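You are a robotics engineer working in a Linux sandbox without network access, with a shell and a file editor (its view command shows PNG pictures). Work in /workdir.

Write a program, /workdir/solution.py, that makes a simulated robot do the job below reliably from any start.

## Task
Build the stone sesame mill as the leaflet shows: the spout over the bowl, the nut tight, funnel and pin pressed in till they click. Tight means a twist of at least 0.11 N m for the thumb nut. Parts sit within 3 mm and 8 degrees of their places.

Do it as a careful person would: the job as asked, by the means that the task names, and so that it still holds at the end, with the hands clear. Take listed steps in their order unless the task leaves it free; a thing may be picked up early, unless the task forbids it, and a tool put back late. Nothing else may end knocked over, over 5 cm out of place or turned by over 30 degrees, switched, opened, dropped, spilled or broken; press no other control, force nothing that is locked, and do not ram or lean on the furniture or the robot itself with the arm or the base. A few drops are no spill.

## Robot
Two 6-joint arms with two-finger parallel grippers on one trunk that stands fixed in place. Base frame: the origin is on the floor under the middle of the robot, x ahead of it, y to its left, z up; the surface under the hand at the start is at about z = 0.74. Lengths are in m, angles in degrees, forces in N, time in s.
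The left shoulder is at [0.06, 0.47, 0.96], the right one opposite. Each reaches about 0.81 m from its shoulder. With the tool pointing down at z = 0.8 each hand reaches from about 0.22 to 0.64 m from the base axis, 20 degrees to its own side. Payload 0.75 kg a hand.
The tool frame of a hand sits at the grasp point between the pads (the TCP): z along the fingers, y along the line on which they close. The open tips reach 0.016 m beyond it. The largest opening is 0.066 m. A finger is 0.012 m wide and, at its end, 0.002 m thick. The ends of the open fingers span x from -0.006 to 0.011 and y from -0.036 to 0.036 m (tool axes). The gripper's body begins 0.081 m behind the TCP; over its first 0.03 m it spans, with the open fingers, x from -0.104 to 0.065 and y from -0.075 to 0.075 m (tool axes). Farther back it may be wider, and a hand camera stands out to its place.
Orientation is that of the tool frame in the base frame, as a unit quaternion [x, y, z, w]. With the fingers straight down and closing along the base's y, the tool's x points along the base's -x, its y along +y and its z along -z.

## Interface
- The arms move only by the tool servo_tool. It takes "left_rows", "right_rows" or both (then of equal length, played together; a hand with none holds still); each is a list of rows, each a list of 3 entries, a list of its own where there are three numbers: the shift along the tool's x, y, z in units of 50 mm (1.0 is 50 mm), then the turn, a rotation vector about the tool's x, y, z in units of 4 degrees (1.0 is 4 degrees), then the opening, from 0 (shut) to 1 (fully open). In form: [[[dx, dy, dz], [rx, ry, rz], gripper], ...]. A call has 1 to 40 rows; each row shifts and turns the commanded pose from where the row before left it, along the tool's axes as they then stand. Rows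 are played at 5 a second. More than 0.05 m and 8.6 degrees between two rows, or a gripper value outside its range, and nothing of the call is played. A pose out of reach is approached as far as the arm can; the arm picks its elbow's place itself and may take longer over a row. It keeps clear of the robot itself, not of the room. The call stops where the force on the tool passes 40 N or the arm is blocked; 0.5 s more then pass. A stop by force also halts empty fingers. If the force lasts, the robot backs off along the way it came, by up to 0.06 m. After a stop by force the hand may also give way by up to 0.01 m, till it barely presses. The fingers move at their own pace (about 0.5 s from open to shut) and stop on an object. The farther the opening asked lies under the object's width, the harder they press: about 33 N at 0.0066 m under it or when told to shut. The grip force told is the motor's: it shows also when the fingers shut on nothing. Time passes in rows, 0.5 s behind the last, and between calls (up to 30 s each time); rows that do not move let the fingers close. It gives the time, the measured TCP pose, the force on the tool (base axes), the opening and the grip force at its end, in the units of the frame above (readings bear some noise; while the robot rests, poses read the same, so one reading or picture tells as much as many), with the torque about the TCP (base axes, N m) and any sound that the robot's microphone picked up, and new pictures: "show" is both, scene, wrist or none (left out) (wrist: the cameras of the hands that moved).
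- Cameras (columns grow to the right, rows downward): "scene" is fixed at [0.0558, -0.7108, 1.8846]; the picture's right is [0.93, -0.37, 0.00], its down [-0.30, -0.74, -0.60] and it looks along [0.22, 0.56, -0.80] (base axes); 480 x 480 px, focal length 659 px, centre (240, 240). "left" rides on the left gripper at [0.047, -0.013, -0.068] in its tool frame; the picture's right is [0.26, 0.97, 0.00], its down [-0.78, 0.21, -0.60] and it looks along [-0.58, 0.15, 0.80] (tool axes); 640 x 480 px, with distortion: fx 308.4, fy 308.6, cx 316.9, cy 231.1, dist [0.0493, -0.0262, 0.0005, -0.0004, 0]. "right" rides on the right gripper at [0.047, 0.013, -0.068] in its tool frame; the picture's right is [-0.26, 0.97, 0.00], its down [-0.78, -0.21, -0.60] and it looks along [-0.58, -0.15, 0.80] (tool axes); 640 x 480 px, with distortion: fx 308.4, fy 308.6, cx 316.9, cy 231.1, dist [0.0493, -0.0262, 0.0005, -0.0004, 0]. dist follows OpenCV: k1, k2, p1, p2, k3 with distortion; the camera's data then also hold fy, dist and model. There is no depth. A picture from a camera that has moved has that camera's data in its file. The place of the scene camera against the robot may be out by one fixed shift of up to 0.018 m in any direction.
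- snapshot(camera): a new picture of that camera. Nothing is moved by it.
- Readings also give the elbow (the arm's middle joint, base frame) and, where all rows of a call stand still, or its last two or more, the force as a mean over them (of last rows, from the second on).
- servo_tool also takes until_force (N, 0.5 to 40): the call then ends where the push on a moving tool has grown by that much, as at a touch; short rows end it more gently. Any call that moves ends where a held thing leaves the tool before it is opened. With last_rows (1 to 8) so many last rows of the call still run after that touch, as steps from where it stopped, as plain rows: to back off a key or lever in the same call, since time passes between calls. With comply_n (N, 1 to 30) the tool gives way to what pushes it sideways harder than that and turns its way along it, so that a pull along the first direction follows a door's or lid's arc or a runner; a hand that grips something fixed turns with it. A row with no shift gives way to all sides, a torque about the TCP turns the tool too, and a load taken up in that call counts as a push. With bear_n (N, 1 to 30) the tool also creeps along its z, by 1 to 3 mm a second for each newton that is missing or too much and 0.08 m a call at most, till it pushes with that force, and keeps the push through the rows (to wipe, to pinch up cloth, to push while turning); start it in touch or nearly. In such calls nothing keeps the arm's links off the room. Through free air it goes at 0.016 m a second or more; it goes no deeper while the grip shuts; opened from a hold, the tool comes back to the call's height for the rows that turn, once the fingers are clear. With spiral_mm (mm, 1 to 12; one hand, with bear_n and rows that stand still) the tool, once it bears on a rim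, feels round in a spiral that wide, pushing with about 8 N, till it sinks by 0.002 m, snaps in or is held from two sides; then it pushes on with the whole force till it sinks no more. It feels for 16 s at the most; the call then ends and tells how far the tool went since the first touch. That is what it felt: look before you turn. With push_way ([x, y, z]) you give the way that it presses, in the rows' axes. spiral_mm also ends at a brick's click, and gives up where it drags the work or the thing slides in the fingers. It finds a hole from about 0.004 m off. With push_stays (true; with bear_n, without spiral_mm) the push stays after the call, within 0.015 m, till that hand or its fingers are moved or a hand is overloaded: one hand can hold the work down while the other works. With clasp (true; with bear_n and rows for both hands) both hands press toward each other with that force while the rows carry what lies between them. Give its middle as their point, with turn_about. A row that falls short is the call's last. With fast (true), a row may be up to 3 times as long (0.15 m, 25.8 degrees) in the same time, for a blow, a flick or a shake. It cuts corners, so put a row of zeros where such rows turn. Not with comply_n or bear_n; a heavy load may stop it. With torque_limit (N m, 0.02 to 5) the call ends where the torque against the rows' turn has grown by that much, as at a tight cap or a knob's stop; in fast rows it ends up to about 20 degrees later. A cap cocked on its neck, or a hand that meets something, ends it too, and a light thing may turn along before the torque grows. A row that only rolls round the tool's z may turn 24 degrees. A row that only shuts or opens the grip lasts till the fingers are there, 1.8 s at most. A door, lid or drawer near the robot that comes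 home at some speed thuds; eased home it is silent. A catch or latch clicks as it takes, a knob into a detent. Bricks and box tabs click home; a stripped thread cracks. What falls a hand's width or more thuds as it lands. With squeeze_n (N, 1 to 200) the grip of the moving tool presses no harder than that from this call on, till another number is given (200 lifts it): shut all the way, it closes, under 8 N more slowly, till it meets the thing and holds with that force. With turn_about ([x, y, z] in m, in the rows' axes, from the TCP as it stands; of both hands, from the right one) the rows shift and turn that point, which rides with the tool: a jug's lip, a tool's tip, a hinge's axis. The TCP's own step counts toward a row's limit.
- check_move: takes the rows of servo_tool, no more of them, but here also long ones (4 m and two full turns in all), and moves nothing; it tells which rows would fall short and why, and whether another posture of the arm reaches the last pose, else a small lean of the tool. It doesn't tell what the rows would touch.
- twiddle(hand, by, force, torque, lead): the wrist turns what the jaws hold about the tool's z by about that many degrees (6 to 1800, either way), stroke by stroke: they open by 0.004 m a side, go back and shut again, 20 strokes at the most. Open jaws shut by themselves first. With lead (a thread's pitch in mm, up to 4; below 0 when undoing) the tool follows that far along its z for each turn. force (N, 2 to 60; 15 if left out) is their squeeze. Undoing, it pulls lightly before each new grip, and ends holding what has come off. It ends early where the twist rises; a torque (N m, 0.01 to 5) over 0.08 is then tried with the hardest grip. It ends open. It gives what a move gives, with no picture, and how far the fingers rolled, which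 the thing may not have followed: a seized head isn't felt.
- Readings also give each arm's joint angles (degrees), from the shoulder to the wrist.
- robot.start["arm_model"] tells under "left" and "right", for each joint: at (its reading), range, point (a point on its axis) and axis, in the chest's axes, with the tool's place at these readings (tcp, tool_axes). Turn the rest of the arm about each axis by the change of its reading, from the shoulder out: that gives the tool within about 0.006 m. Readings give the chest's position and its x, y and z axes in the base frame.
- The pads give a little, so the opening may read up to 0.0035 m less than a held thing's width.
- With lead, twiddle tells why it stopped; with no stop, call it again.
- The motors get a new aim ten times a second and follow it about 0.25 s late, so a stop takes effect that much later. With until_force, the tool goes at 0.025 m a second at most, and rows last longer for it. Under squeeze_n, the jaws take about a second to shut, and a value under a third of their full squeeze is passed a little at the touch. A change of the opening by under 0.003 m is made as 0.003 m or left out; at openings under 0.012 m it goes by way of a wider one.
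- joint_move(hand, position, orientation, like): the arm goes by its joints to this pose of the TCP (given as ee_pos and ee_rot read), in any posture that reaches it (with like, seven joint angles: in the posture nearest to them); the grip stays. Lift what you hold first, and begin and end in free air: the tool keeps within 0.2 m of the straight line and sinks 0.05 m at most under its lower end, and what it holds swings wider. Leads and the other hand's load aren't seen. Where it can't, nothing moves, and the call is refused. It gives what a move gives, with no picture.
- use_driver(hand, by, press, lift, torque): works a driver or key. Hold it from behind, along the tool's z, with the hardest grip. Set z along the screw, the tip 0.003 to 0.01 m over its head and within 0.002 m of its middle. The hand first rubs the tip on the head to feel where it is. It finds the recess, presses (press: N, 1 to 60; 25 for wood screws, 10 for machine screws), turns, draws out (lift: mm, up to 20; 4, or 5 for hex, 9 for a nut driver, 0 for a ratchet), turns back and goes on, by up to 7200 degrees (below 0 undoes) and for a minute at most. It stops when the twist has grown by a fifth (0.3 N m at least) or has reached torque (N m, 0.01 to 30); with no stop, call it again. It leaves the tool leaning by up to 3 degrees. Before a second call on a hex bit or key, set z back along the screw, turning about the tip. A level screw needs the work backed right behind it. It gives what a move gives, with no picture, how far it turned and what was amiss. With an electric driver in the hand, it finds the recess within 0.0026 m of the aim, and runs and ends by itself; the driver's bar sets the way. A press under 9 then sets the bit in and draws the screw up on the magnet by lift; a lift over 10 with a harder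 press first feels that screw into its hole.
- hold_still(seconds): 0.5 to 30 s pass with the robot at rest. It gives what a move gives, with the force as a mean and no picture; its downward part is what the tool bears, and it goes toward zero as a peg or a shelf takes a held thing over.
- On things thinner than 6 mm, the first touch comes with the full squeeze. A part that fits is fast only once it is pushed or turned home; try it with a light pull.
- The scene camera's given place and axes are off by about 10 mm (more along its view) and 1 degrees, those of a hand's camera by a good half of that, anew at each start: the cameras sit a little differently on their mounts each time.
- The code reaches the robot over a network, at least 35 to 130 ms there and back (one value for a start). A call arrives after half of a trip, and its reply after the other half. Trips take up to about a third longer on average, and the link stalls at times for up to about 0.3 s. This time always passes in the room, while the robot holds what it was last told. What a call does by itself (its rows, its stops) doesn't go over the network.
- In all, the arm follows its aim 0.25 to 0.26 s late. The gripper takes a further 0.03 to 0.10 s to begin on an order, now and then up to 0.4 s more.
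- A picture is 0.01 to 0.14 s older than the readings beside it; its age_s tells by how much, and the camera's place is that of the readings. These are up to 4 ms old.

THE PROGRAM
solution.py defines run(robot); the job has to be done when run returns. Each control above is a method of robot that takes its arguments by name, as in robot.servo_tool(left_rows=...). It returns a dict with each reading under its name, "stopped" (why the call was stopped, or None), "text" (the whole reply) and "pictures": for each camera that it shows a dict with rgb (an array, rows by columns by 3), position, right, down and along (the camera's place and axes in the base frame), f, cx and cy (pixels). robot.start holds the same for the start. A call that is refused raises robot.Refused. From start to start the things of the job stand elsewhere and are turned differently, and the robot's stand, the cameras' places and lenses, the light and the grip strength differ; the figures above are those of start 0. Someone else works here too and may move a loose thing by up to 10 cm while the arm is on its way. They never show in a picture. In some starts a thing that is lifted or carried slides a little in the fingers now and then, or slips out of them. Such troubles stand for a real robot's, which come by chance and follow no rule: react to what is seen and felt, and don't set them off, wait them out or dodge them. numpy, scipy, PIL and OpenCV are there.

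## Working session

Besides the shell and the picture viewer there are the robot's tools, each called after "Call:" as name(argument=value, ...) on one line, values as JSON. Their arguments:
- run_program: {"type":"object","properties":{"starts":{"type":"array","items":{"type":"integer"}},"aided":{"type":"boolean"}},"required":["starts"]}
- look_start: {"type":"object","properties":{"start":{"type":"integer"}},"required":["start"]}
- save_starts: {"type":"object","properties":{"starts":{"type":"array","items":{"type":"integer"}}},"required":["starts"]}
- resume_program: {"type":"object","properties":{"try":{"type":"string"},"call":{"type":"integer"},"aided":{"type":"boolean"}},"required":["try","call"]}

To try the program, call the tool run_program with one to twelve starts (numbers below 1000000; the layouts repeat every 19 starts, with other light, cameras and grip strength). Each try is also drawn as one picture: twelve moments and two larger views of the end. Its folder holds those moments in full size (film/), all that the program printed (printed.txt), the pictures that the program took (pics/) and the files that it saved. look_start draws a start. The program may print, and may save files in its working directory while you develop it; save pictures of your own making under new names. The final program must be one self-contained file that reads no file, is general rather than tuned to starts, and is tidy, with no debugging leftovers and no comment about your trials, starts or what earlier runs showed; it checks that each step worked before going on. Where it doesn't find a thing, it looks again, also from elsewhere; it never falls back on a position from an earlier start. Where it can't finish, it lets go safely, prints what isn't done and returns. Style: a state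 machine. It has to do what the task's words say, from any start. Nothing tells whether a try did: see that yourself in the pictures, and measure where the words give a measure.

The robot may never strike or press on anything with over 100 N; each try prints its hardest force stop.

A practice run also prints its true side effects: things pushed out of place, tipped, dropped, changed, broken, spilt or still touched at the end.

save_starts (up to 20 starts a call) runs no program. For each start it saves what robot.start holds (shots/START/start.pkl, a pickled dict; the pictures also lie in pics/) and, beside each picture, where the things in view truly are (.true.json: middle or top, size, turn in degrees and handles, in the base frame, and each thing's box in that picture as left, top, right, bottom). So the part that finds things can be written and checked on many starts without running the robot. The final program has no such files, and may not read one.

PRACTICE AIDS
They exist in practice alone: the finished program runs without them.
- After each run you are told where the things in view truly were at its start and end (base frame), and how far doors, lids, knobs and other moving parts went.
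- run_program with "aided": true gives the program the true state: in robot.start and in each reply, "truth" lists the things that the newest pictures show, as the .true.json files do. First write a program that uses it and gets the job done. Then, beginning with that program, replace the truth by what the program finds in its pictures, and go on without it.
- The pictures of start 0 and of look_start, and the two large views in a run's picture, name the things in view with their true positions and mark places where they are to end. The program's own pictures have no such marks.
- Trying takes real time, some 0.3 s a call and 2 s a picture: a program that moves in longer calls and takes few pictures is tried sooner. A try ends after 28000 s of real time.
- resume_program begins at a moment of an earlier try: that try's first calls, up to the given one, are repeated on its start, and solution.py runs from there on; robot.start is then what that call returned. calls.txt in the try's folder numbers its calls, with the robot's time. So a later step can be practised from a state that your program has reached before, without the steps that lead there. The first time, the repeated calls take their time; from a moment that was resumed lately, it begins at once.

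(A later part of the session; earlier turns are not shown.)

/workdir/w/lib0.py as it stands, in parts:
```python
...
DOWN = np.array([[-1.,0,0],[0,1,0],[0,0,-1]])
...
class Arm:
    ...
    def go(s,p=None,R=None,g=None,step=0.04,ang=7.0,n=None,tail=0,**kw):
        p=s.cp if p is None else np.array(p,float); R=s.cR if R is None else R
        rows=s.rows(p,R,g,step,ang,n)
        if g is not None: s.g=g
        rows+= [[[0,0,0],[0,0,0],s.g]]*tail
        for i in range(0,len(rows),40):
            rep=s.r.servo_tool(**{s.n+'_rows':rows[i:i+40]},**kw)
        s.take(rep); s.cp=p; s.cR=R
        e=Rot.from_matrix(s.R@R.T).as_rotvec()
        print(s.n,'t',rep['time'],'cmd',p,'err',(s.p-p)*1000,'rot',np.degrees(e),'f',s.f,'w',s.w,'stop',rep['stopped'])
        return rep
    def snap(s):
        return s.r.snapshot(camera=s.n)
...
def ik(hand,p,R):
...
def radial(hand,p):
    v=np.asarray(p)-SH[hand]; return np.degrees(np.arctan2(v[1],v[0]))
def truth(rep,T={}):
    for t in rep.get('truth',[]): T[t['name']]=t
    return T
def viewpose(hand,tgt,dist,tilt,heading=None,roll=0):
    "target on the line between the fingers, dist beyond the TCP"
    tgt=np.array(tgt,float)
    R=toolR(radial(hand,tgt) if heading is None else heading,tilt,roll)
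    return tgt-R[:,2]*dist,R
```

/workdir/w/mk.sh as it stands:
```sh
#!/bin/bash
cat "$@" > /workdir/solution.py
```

Call:
run_program(starts=[13], aided=true)

```text
start 13: the program ran to its end; ended at 61 s after 70 calls; force stops 0; side effects: none; picture: runs/005_start13/film.png
truly, at the start (base frame, m): mill base middle [0.498, 0.057, 0.826], turned -86.0 degrees; sesame bowl middle [0.385, -0.387, 0.757], turned -101.0 degrees; catch pan middle [0.453, 0.376, 0.756], turned -95.0 degrees; furrowed millstone middle [0.644, 0.425, 0.766], turned 119.0 degrees; runner stone middle [0.574, 0.291, 0.769], turned -95.0 degrees; brass collar middle [0.544, -0.096, 0.754], turned 79.0 degrees; wooden grip middle [0.494, -0.294, 0.771], turned -158.0 degrees; thumb nut middle [0.478, -0.405, 0.748], turned 147.0 degrees; copper funnel middle [0.426, -0.238, 0.76], turned -156.0 degrees; handle pin middle [0.494, -0.181, 0.756], turned -57.0 degrees; millstone board middle [0.504, 0.36, 0.744], turned -95.0 degrees; mill fittings board middle [0.505, -0.215, 0.751], turned -90.0 degrees
truly, at the end (base frame, m): mill base middle [0.498, 0.057, 0.826], turned -86.0 degrees; sesame bowl middle [0.346, -0.435, 0.757], turned -100.0 degrees; catch pan middle [0.453, 0.376, 0.756], turned -95.0 degrees; furrowed millstone middle [0.644, 0.425, 0.766], turned 119.0 degrees; runner stone middle [0.574, 0.291, 0.769], turned -95.0 degrees; brass collar middle [0.544, -0.096, 0.754], turned 79.0 degrees; wooden grip middle [0.494, -0.294, 0.771], turned -158.0 degrees; thumb nut middle [0.478, -0.405, 0.748], turned 147.0 degrees; copper funnel middle [0.426, -0.238, 0.76], turned -156.0 degrees; handle pin middle [0.494, -0.181, 0.756],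 turned -57.0 degrees; mill fittings board middle [0.505, -0.215, 0.751], turned -90.0 degrees; millstone board middle [0.504, 0.36, 0.744], turned -95.0 degrees; blue tea bowl middle [0.473, -0.638, 0.763], turned -90.0 degrees
97 -0.4094  0.789 ] err [-126.9618  -24.0933   33.8424] rot [  3.7436 -22.3902  -2.0357] f [ 7.4 -0.4  6.3] w 0.066 stop None
right t 39.1 cmd [ 0.4497 -0.4094  0.849 ] err [-150.8618  -27.5933   26.9424] rot [  3.7574 -22.5906  -2.0394] f [ 4.5  0.1 -3.1] w 0.066 stop None
right t 41.1 cmd [ 0.4795 -0.1906  0.8545] err [-153.1465  -35.7754   54.6192] rot [  3.2291 -22.3227  -2.2317] f [-4.8 -8.  -2.1] w 0.066 stop None
right t 42.3 cmd [ 0.494 -0.181  0.801] err [-134.5  -30.6   63.8] rot [  3.0996 -22.1976  -1.6828] f [-6.7 -7.  -0.7] w 0.066 stop None
right t 44.3 cmd [ 0.4701 -0.1969  0.797 ] err [-128.4293  -27.2045   57.2424] rot [  3.6765 -22.2896  -2.4315] f [2.  1.6 6. ] w 0.066 stop None
right t 45.3 cmd [ 0.4701 -0.1969  0.857 ] err [-152.4293  -27.3045   49.2424] rot [  2.95   -22.3802  -2.0596] f [ 3.8  7.9 -5. ] w 0.066 stop None
right t 46.9 cmd [ 0.5303 -0.1066  0.8525] err [-157.5595  -34.9823   76.0192] rot [  3.2812 -22.2182  -2.0192] f [-6.  -8.9 -1.8] w 0.066 stop None
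skip brass collar 0.045 0
right t 48.5 cmd [ 0.5213 -0.1135  0.795 ] err [-132.1069  -28.7644   82.7424] rot [  3.479  -22.0917  -1.8283] f [2.4 2.  5.2] w 0.066 stop None
right t 49.5 cmd [ 0.5213 -0.1135  0.855 ] err [-152.7069  -35.1644   69.6424] rot [  2.4446 -22.2158  -1.6524] f [ 6.2  8.6 -4.4] w 0.066 stop None
right t 51.3 cmd [ 0.4779 -0.3005  0.8695] err [-160.108   -28.3742   47.1192] rot [  3.4803 -22.0739  -1.8442] f [ 7.4  5.9 -2.7] w 0.066 stop None
right t 52.5 cmd [ 0.494 -0.294  0.816] err [-145.5  -29.5   55.4] rot [  3.265  -22.1616  -2.0852] f [-7.6 -4.8 -0.9] w 0.066 stop None
right t 54.6 cmd [ 0.4674 -0.3048  0.812 ] err [-135.7234  -27.1224   48.3424] rot [  3.8628 -22.5107  -2.0063] f [2.2 2.5 6.4] w 0.066 stop None
right t 55.7 cmd [ 0.4674 -0.3048  0.872 ] err [-159.7234  -32.2224   40.8424] rot [  3.4851 -22.4815  -1.9946] f [ 5.2  6.6 -4.3] w 0.066 stop None
right t 57.2 cmd [ 0.4113 -0.2473  0.8585] err [-151.5335  -33.8032   21.9192] rot [  3.2335 -22.5031  -2.0115] f [-3.7 -7.7 -1.4] w 0.066 stop None
right t 58.4 cmd [ 0.4194 -0.2422  0.8043] err [-132.6001  -27.2164   31.5837] rot [  3.0234 -22.1878  -2.0442] f [-5.2 -5.2  3.6] w 0.066 stop None
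right t 59.9 cmd [ 0.4018 -0.2534  0.801 ] err [-122.4776  -20.1459   29.9424] rot [  0.6104 -16.8477  -2.7069] f [2.1 2.7 5.9] w 0.066 stop None
right t 60.9 cmd [ 0.4018 -0.2534  0.861 ] err [-142.1776  -24.6459   21.5424] rot [ -0.9737 -17.2216  -2.116 ] f [-1.9 -1.  -6.4] w 0.066 stop None
```

```bash
cd /workdir; cut -c1-200 runs/005_start13/printed.txt | sed -n 1,26p; python3 -c "
import pickle
for n,a,b in pickle.load(open('runs/005_start13/log.pkl','rb')):
    print(n,[l for l in a['text'].split('\n') if 'reach' in l or 'short' in l], a['right_joint angles'])
" | sed -n 14,22p
cat > w/mont.py <<'EOF'
import sys,glob
from PIL import Image, ImageDraw
out=sys.argv[1]; cols=int(sys.argv[2]); sc=float(sys.argv[3]); fs=sys.argv[4:]
w,h=int(640*sc),int(480*sc)
W=Image.new('RGB',(w*cols,h*((len(fs)+cols-1)//cols)))
for i,f in enumerate(fs):
    im=Image.open(f).convert('RGB'); im=im.resize((int(im.width*sc),int(im.height*sc)),Image.LANCZOS)
    ImageDraw.Draw(im).text((3,3),f.split('/')[-1],fill=(255,255,0))
    W.paste(im,((i%cols)*w,(i//cols)*h))
W.save(out)
EOF
python3 w/mont.py w/t0.png 3 1 $(ls runs/005_start13/pics/*left.png | sed -n 2,10p)
```

```text
left t 1.2 cmd [0.35 0.35 1.  ] err [ 2.8 -2.8 -1.5] rot [0.2292 0.4584 0.    ] f [ 9.8 -3.8  3.7] w 0.066 stop None
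right t 2.9 cmd [ 0.35 -0.3   1.  ] err [-0.7  1.   0.7] rot [-0.1146  0.573  -0.1146] f [10.8  4.8  2.8] w 0.066 stop None
left t 4.7 cmd [0.453 0.376 0.876] err [-4.8 -6.5  0.4] rot [-0.1874  0.3683  0.0119] f [-9.5  2.1  0.3] w 0.066 stop None
left t 6.1 cmd [0.4656 0.373  0.8043] err [ 0.9141 -4.1896  0.5037] rot [-0.2801  0.085  -0.1863] f [-10.8   3.5   2.3] w 0.066 stop None
left t 8.3 cmd [0.419  0.3841 0.8166] err [ 0.6398 -3.3418 -3.5218] rot [-0.253   0.613  -0.4326] f [ 9.2 -2.9 -5.5] w 0.066 stop None
left t 9.7 cmd [0.4327 0.3808 0.8742] err [-2.9339 -1.5474  0.2231] rot [-0.3297 -0.0156  0.0445] f [-7.8  2.4 -1.2] w 0.066 stop None
left t 11.5 cmd [0.574 0.291 0.889] err [-1.   1.7 -1.5] rot [-0.3388  0.0573  0.4455] f [-18.6   7.2  -2.1] w 0.066 stop None
skip runner stone 0.05 -15
left t 13.3 cmd [0.5409 0.3025 0.8296] err [-0.147  -0.1107 -9.8218] rot [0.3148 1.2824 0.1459] f [13.1 -3.2 -5.5] w 0.066 stop None
left t 14.7 cmd [0.5543 0.2979 0.8872] err [-1.7214 -1.0531 -0.1769] rot [-0.3823 -0.061  -0.3588] f [-13.8   4.4  -0.3] w 0.066 stop None
skip furrowed millstone 0.12 0
skip furrowed millstone 0.05 -15
left t 16.3 cmd [0.6091 0.4277 0.8266] err [1.4966 0.7111 3.2782] rot [-0.2029 -0.0397 -0.1573] f [ 3.  -0.7  4.8] w 0.066 stop None
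left t 17.8 cmd [0.6232 0.4266 0.8842] err [-0.3238 -0.3009  0.3231] rot [-0.4994  0.3776 -0.2395] f [-17.1   0.4  -1. ] w 0.066 stop None
left t 19.0 cmd [0.6232 0.4266 0.9842] err [  0.8762  -0.3009 -18.2769] rot [-0.4377  1.9843 -0.2406] f [ 1.   0.5 -5.9] w 0.066 stop None
left t 21.6 cmd [0.4808 0.1116 0.954 ] err [-2.1133 -0.3361  2.675 ] rot [ 0.1301  0.2929 -0.0968] f [-13.7  11.7  -5.1] w 0.066 stop None
left t 23.6 cmd [0.4603 0.1291 0.9155] err [-0.1157 -0.8919 -7.4975] rot [ 0.6737  0.9218 -0.1225] f [10.4 -8.7 -3.7] w 0.066 stop None
left t 24.6 cmd [0.4747 0.1169 0.9217] err [-2.1712  2.3333 -0.3115] rot [0.4332 0.589  0.0935] f [-7.7  6.7  1.9] w 0.066 stop None
left t 26.1 cmd [0.4434 0.1085 0.9559] err [ 2.4674  3.2472 -6.3038] rot [0.7199 0.4154 0.0644] f [-4.6  3.6 -4.4] w 0.066 stop None
left t 28.3 cmd [0.35 0.35 1.  ] err [ 2.2 -4.   1.4] rot [ 0.     -0.1146 -0.4584] f [ 9.6 -3.7  0.8] w 0.066 stop None
right t 30.1 cmd [ 0.3682 -0.3913  0.8555] err [1.2248 0.9968 5.5192] rot [ 0.5959 -0.1048  0.1433] f [2.7 1.1 5.3] w 0.066 stop None
right t 31.4 cmd [ 0.385 -0.387  0.802] err [-3.3  1.5 -0.6] rot [ 0.7961  0.1    -0.0762] f [-9.3 -1.6  1.6] w 0.066 stop None
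right t 33.4 cmd [ 0.3175 -0.4385  0.798 ] err [3.7665 4.2837 2.5424] rot [ 0.9813 -0.5389 -0.0631] f [3.7 1.3 6.7] w 0.066 stop None
right t 34.7 cmd [ 0.3175 -0.4385  0.858 ] err [ -6.4335   1.5837 -10.4576] rot [ 0.5785  0.6696 -0.1718] f [ 1.1 -2.6 -9.3] w 0.066 stop None
right t 35.4 cmd [ 0.4608 -0.4077  0.8465] err [-144.1414  -29.0318    2.9192] rot [  3.8371 -23.9912  -2.1553] f [-8.4 -0.6  0.4] w 0.066 stop None
right t 36.5 cmd [ 0.478 -0.405  0.793] err [-148.1  -29.8   41.7] rot [  4.6912 -30.5884  -2.0068] f [-8.5 -1.5  0.8] w 0.066 stop None
sesame bowl [] [14.0, 0.5, 0.0, 131.9, 1.1, 37.4, -1.3]
sesame bowl [] [14.2, 16.0, 0.0, 124.2, 1.3, 39.7, -1.0]
sesame bowl [] [7.4, 3.9, 0.0, 163.1, -1.3, -22.6, 2.0]
thumb nut ["right hand out of reach, approached as far as the arm can: row 1 (row 1: the arm can't take that pose from this posture; short by 0.032 m and 6.0 degrees)"] [7.3, -14.7, 0.0, 161.4, -10.7, -1.0, 11.3]
thumb nut ["right hand out of reach, approached as far as the arm can: row 1 (row 1: the arm can't take that pose from this posture; short by 0.006 m and 1.0 degrees)"] [7.4, -7.8, 0.0, 157.5, -11.4, -0.5, 12.1]
thumb nut ["right hand out of reach, approached as far as the arm can: row 5 (row 5: the arm would meet the robot's body; short by 0.005 m and 7.0 degrees)"] [9.0, 19.2, 0.0, 172.1, 1.6, -68.9, 1.0]
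handle pin [] [52.8, -4.5, 0.0, 132.6, 141.7, -31.6, -129.9]
handle pin [] [48.0, 9.5, 0.0, 121.4, 154.0, -34.7, -144.3]
handle pin [] [54.1, 10.3, 0.0, 148.4, 41.9, -39.0, -27.3]
```

View /workdir/w/t0.png

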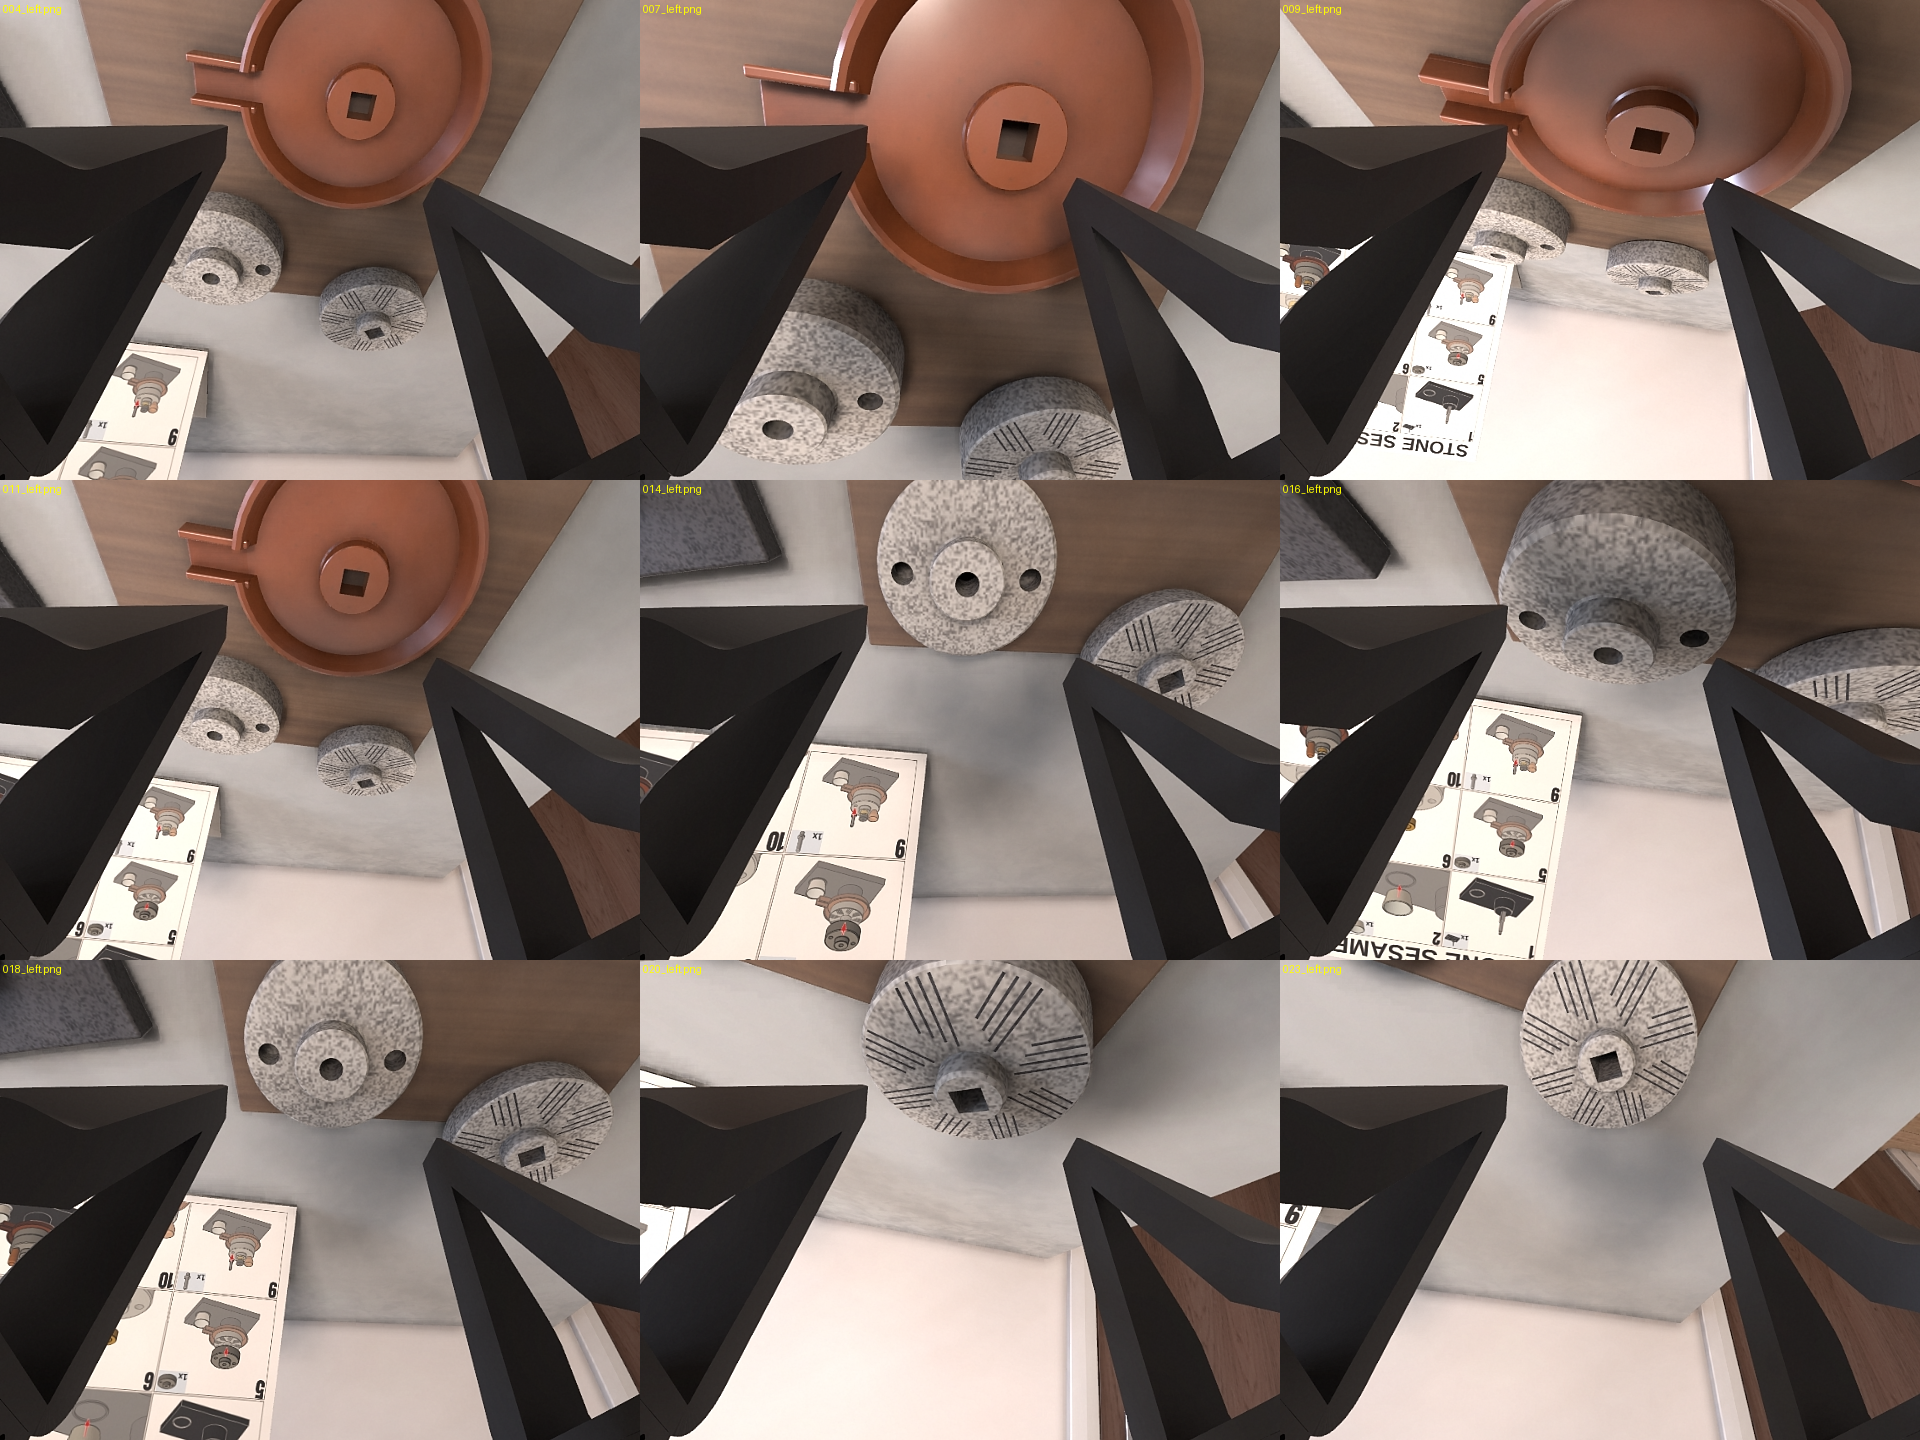

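```bash
cd /workdir; python3 w/mont.py w/t0.png 2 1 $(ls runs/005_start13/pics/*left.png | sed -n 11,14p)
cat > w/e1.py <<'EOF'
def run(robot):
    L=Arm(robot,'left'); R=Arm(robot,'right')
    T=truth(robot.start)
    L.go([0.35,0.35,1.0],DOWN)
    R.go([0.35,-0.3,1.0],DOWN)
    log=[]
    def look(A,name,dist,tilt,off=(0,0,0),dh=0):
        c=np.array(T[name]['centre'])+off
        p,Rr=viewpose(A.n,c,dist,tilt,radial(A.n,c)+dh)
        q,d=ik(A.n,p,Rr)
        if d>0.595 or q[5]<12: return
        A.go(p,Rr,tail=1); rep=A.snap(); truth(rep)
        log.append((name,A.rep,rep))
    for n in ('thumb nut','handle pin','brass collar','wooden grip','copper funnel','sesame bowl'):
        look(R,n,0.10,10); look(R,n,0.04,0); look(R,n,0.035,20); look(R,n,0.04,38); R.go(R.cp+[0,0,0.06])
    pickle.dump(log,open('log.pkl','wb'))
EOF
sed -i "s/print(s.n,'t'/plog(s.n,'t'/" w/lib0.py
cat >> w/lib0.py <<'EOF'
def plog(*a):
    with open('log.txt','a') as f: print(*a,file=f)
EOF
w/mk.sh w/lib0.py w/e1.py
```

```text
(no output)
```

View /workdir/w/t0.png

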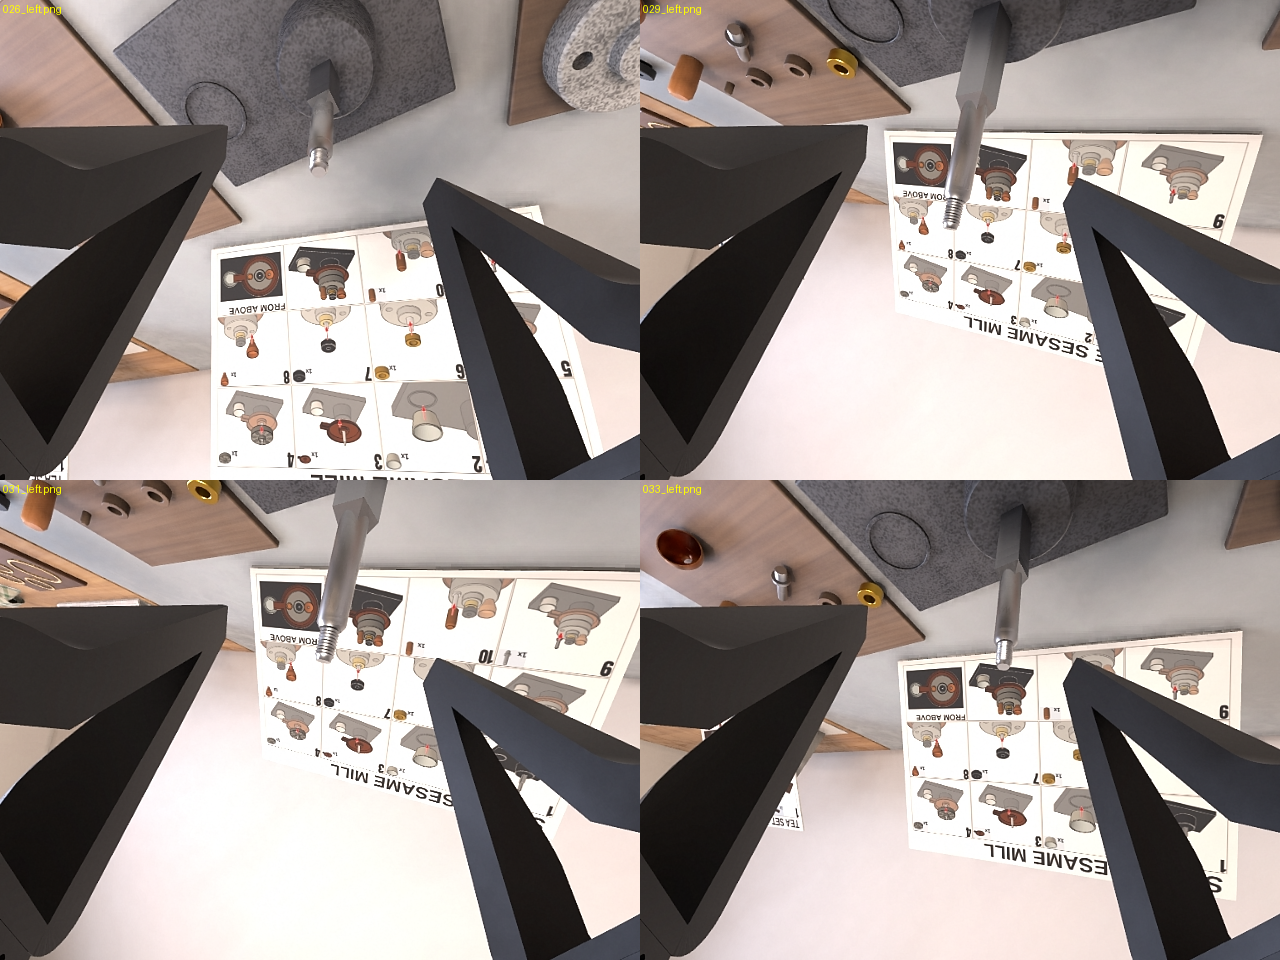

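Call:
run_program(starts=[13], aided=true)

```text
start 13: the program ran to its end; ended at 37 s after 46 calls; force stops 0; side effects: none; picture: runs/006_start13/film.png
truly, at the start (base frame, m): mill base middle [0.498, 0.057, 0.826], turned -86.0 degrees; sesame bowl middle [0.385, -0.387, 0.757], turned -101.0 degrees; catch pan middle [0.453, 0.376, 0.756], turned -95.0 degrees; furrowed millstone middle [0.644, 0.425, 0.766], turned 119.0 degrees; runner stone middle [0.574, 0.291, 0.769], turned -95.0 degrees; brass collar middle [0.544, -0.096, 0.754], turned 79.0 degrees; wooden grip middle [0.494, -0.294, 0.771], turned -158.0 degrees; thumb nut middle [0.478, -0.405, 0.748], turned 147.0 degrees; copper funnel middle [0.426, -0.238, 0.76], turned -156.0 degrees; handle pin middle [0.494, -0.181, 0.756], turned -57.0 degrees; millstone board middle [0.504, 0.36, 0.744], turned -95.0 degrees; mill fittings board middle [0.505, -0.215, 0.751], turned -90.0 degrees
truly, at the end (base frame, m): mill base middle [0.498, 0.057, 0.826], turned -86.0 degrees; sesame bowl middle [0.385, -0.387, 0.757], turned -101.0 degrees; catch pan middle [0.453, 0.376, 0.756], turned -95.0 degrees; furrowed millstone middle [0.644, 0.425, 0.766], turned 119.0 degrees; runner stone middle [0.574, 0.291, 0.769], turned -95.0 degrees; brass collar middle [0.544, -0.096, 0.754], turned 79.0 degrees; wooden grip middle [0.494, -0.294, 0.771], turned -158.0 degrees; thumb nut middle [0.478, -0.405, 0.748], turned 147.0 degrees; copper funnel middle [0.426, -0.238, 0.76], turned -156.0 degrees; handle pin middle [0.498, -0.179, 0.756], turned 20.0 degrees; mill fittings board middle [0.505, -0.215, 0.751], turned -90.0 degrees; blue tea bowl middle [0.473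, -0.638, 0.763], turned -90.0 degrees; millstone board middle [0.504, 0.36, 0.744], turned -95.0 degrees; ringed tea tray middle [0.6, -0.745, 0.746], turned -90.0 degrees
```

```bash
cd /workdir; cut -c1-160 runs/006_start13/log.txt; python3 - <<'EOF'
import pickle
from PIL import Image, ImageDraw
log=pickle.load(open('runs/006_start13/log.pkl','rb'))
print([n for n,_,_ in log])
W=Image.new('RGB',(480*4,400*4))
for i,(n,a,b) in enumerate(log[:16]):
    im=Image.fromarray(b['pictures']['right']['rgb']).crop((190,10,430,210)).resize((480,400),Image.LANCZOS)
    W.paste(im,((i%4)*480,(i//4)*400))
W.save('w/t0.png')
EOF
```

```text
left t 1.2 cmd [0.35 0.35 1.  ] err [ 2.8 -2.8 -1.5] rot [0.2292 0.4584 0.    ] f [ 9.8 -3.8  3.7] w 0.066 stop None
right t 2.9 cmd [ 0.35 -0.3   1.  ] err [-0.1  0.8  0.4] rot [ 0.      0.573  -0.1146] f [10.9  4.8  2.7] w 0.066 stop None
right t 4.9 cmd [ 0.4608 -0.4077  0.8465] err [-6.0414 -2.0318 -0.8808] rot [ 0.6815  0.85   -0.2534] f [-9.  -1.7  2.2] w 0.066 stop None
right t 6.1 cmd [ 0.478 -0.405  0.788] err [-3.3  1.7 -1. ] rot [ 0.8966  0.2992 -0.3491] f [-11.1  -1.5   2.2] w 0.066 stop None
right t 7.5 cmd [ 0.4662 -0.4068  0.7809] err [-2.9715  1.5394 -7.9892] rot [ 0.7304  1.2454 -0.3088] f [10.2  1.  -6.3] w 0.066 stop None
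right t 8.5 cmd [ 0.4537 -0.4088  0.7795] err [ 4.334   4.384  -5.5204] rot [-1.1382 11.233   0.0899] f [ 9.4  2.4 -7.7] w 0.066 stop None
right t 9.6 cmd [ 0.4537 -0.4088  0.8395] err [ 11.234    4.984  -12.9204] rot [-0.6873 11.5177  0.128 ] f [-1.7 -0.4 -7.7] w 0.066 stop None
right t 11.6 cmd [ 0.4795 -0.1906  0.8545] err [ 16.4535   4.5246 -12.5808] rot [-1.265  10.0976  0.0139] f [-14.6  -8.5   0.8] w 0.066 stop None
right t 12.8 cmd [ 0.494 -0.181  0.796] err [  6.    4.1 -13.1] rot [-0.9802 10.3764 -0.0295] f [-17.7 -10.5   2.1] w 0.066 stop None
right t 14.2 cmd [ 0.484  -0.1876  0.7889] err [  5.2638   3.7349 -20.2892] rot [-1.741  11.1922  0.3283] f [14.   9.3 -4.9] w 0.066 stop None
right t 15.2 cmd [ 0.484  -0.1876  0.8489] err [ 13.8638   4.2349 -26.9892] rot [-1.7827 11.7882  0.2352] f [-0.4  0.  -6.7] w 0.066 stop None
right t 16.5 cmd [ 0.5303 -0.1066  0.8525] err [ 15.2405   0.5177 -22.7808] rot [-1.0054  9.7904 -0.3735] f [-9.9 -5.5  1.2] w 0.066 stop None
right t 17.9 cmd [ 0.5345 -0.1033  0.7869] err [  6.7722  -3.7805 -17.7892] rot [-0.748   9.4891 -0.7979] f [12.7  8.9  7.5] w 0.066 stop None
right t 18.9 cmd [ 0.5345 -0.1033  0.8469] err [  8.7722  -6.3805 -44.9892] rot [-1.8055 11.52   -0.0655] f [ 0.5  0.8 -6.6] w 0.066 stop None
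right t 20.9 cmd [ 0.4779 -0.3005  0.8695] err [ 16.892   -2.8742 -20.3808] rot [-0.7765 10.4409 -0.4593] f [14.4  5.8 -4.9] w 0.066 stop None
right t 22.1 cmd [ 0.494 -0.294  0.811] err [  7.2  -3.1 -11.9] rot [-0.337   9.5156 -0.3326] f [-14.5  -5.    2.1] w 0.066 stop None
right t 23.5 cmd [ 0.4829 -0.2985  0.8039] err [  4.8932  -1.7014 -17.6892] rot [-0.7871 10.8568 -0.2046] f [12.5  4.7 -5.4] w 0.066 stop None
right t 24.5 cmd [ 0.4829 -0.2985  0.8639] err [ 11.7932  -1.9014 -23.2892] rot [-0.7607 11.2084 -0.0627] f [-0.7  0.  -6.9] w 0.066 stop None
right t 25.8 cmd [ 0.4113 -0.2473  0.8585] err [19.0665 -1.9032 -9.6808] rot [-0.9342  9.8594 -0.4045] f [11.9  6.  -4.3] w 0.066 stop None
right t 27.1 cmd [ 0.426 -0.238  0.8  ] err [ 7.5 -4.9 -0.6] rot [-0.529   9.6454 -0.5567] f [-12.   -7.4   2.4] w 0.066 stop None
right t 28.5 cmd [ 0.4159 -0.2444  0.7929] err [ 4.4106 -3.1911 -6.1892] rot [-1.2187 10.5847 -0.3074] f [11.   5.2 -6.5] w 0.066 stop None
right t 30.1 cmd [ 0.4052 -0.2512  0.7915] err [ 5.1998 -0.1155 -1.7204] rot [-0.9969  9.9814  0.2093] f [10.1  4.6 -7.2] w 0.066 stop None
right t 31.2 cmd [ 0.4052 -0.2512  0.8515] err [ 7.8998 -2.3155 -8.8204] rot [-0.9337 10.5662 -0.4649] f [-1.2  1.1 -7.9] w 0.066 stop None
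right t 33.0 cmd [ 0.3682 -0.3913  0.8555] err [12.4248  0.2968  1.8192] rot [-0.3312 10.1896  0.0016] f [-3.2 -0.2 -5.7] w 0.066 stop None
right t 34.2 cmd [ 0.385 -0.387  0.797] err [ 4.3 -0.5  4.5] rot [-0.3905  9.5471 -0.1472] f [-9.4 -2.3  0.9] w 0.066 stop None
right t 36.0 cmd [ 0.3611 -0.3931  0.7885] err [ 8.6606  1.8936 10.0796] rot [-1.7016 14.7626 -0.1734] f [ 9.6  3.1 -5.1] w 0.066 stop None
right t 37.1 cmd [ 0.3611 -0.3931  0.8485] err [18.5606  4.3936  3.3796] rot [-1.7096 15.1261 -0.2808] f [-0.8  0.3 -8.5] w 0.066 stop None
['thumb nut', 'thumb nut', 'thumb nut', 'thumb nut', 'handle pin', 'handle pin', 'handle pin', 'brass collar', 'brass collar', 'wooden grip', 'wooden grip', 'wooden grip', 'copper funnel', 'copper funnel', 'copper funnel', 'copper funnel', 'sesame bowl', 'sesame bowl', 'sesame bowl']
```

View /workdir/w/t0.png

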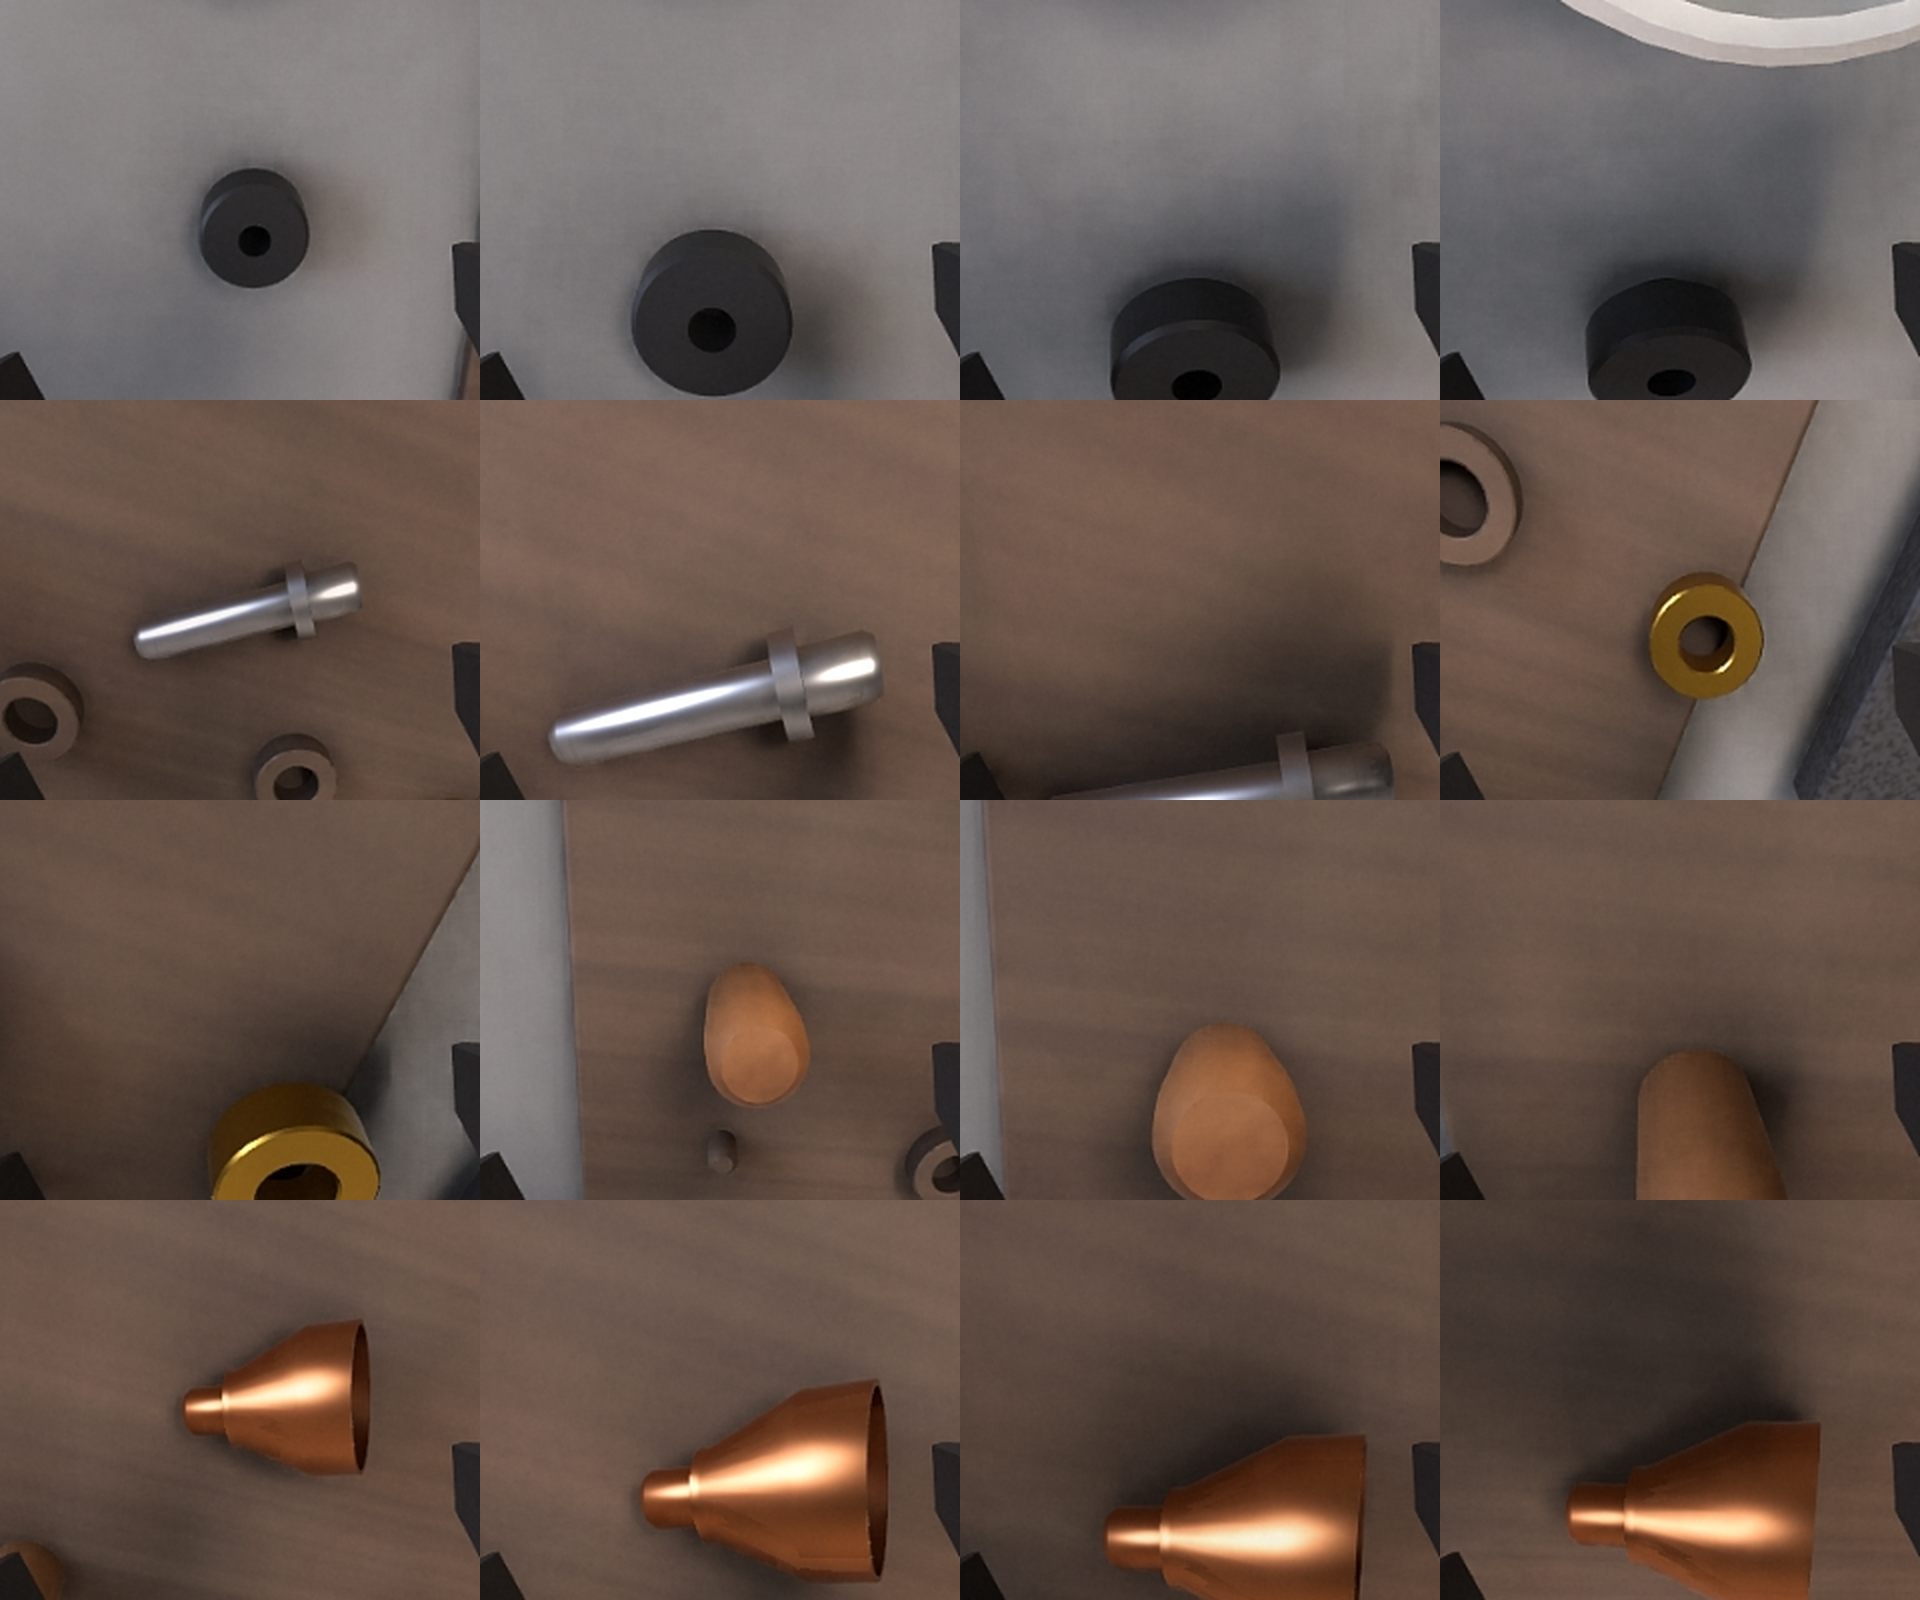

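```bash
cd /workdir; python3 - <<'EOF'
import pickle
log=pickle.load(open('runs/006_start13/log.pkl','rb'))
for i in (3,8,18):
    print([l for l in log[i][1]['text'].split('\n') if not l.startswith(('left','chest'))])
EOF
python3 w/mont.py w/t0.png 4 0.75 $(for s in 6 7 8 9 10 11 12 14 15 16 17 18; do echo shots/$s/pics/000_scene.png; done)
python3 - <<'EOF'
from PIL import Image
W=Image.new('RGB',(480*4,480*3))
for i,s in enumerate([6,7,8,9,10,11,12,14,15,16,17,18]):
    W.paste(Image.open(f'/workdir/shots/{s}/pics/000_scene.png'),((i%4)*480,(i//4)*480))
W.save('/workdir/w/t0.png')
EOF
```

```text
['time: 8.5', 'right_ee_pos: [0.458, -0.4044, 0.774]', 'right_ee_rot: [-0.074, 0.97, 0.023, 0.23]', 'right_force: [9.4, 2.4, -7.7]', 'right_moment: [-0.05, 0.27, 0.1]', 'right_gripper_width: 0.066', 'right_finger_force: 0.0', 'right_joint angles: [9.1, 22.3, 0.0, 128.9, 13.4, 2.2, -13.1]', 'right_elbow: [0.2269, -0.4429, 1.2149]', "right hand out of reach, approached as far as the arm can: row 2 (row 2: the arm can't take that pose from this posture; short by 0.004 m and 4.0 degrees)", "right joints allow a turn about the tool's z of: [230.0, -190.0]"]
['time: 17.9', 'right_ee_pos: [0.5413, -0.1071, 0.7691]', 'right_ee_rot: [-0.307, 0.945, 0.075, 0.085]', 'right_force: [12.7, 8.9, 7.5]', 'right_moment: [-0.66, 0.12, -0.09]', 'right_gripper_width: 0.066', 'right_finger_force: 0.0', 'right_joint angles: [35.3, 56.6, 0.0, 55.3, 6.4, 56.4, -3.7]', 'right_elbow: [0.2908, -0.306, 1.0749]', "right joints allow a turn about the tool's z of: [180.0, -170.0]"]
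['time: 36.0', 'right_ee_pos: [0.3698, -0.3912, 0.7986]', 'right_ee_rot: [-0.115, 0.972, 0.041, 0.198]', 'right_force: [9.6, 3.1, -5.1]', 'right_moment: [0.03, 0.22, 0.14]', 'right_gripper_width: 0.066', 'right_finger_force: 0.1', 'right_joint angles: [13.0, 8.3, 0.0, 144.2, 26.9, 4.7, -26.9]', 'right_elbow: [0.1601, -0.447, 1.248]', "right hand out of reach, approached as far as the arm can: row 6 (row 6: the arm can't take that pose from this posture; short by 0.003 m and 5.0 degrees)", "right joints allow a turn about the tool's z of: [220.0, -150.0]"]
```

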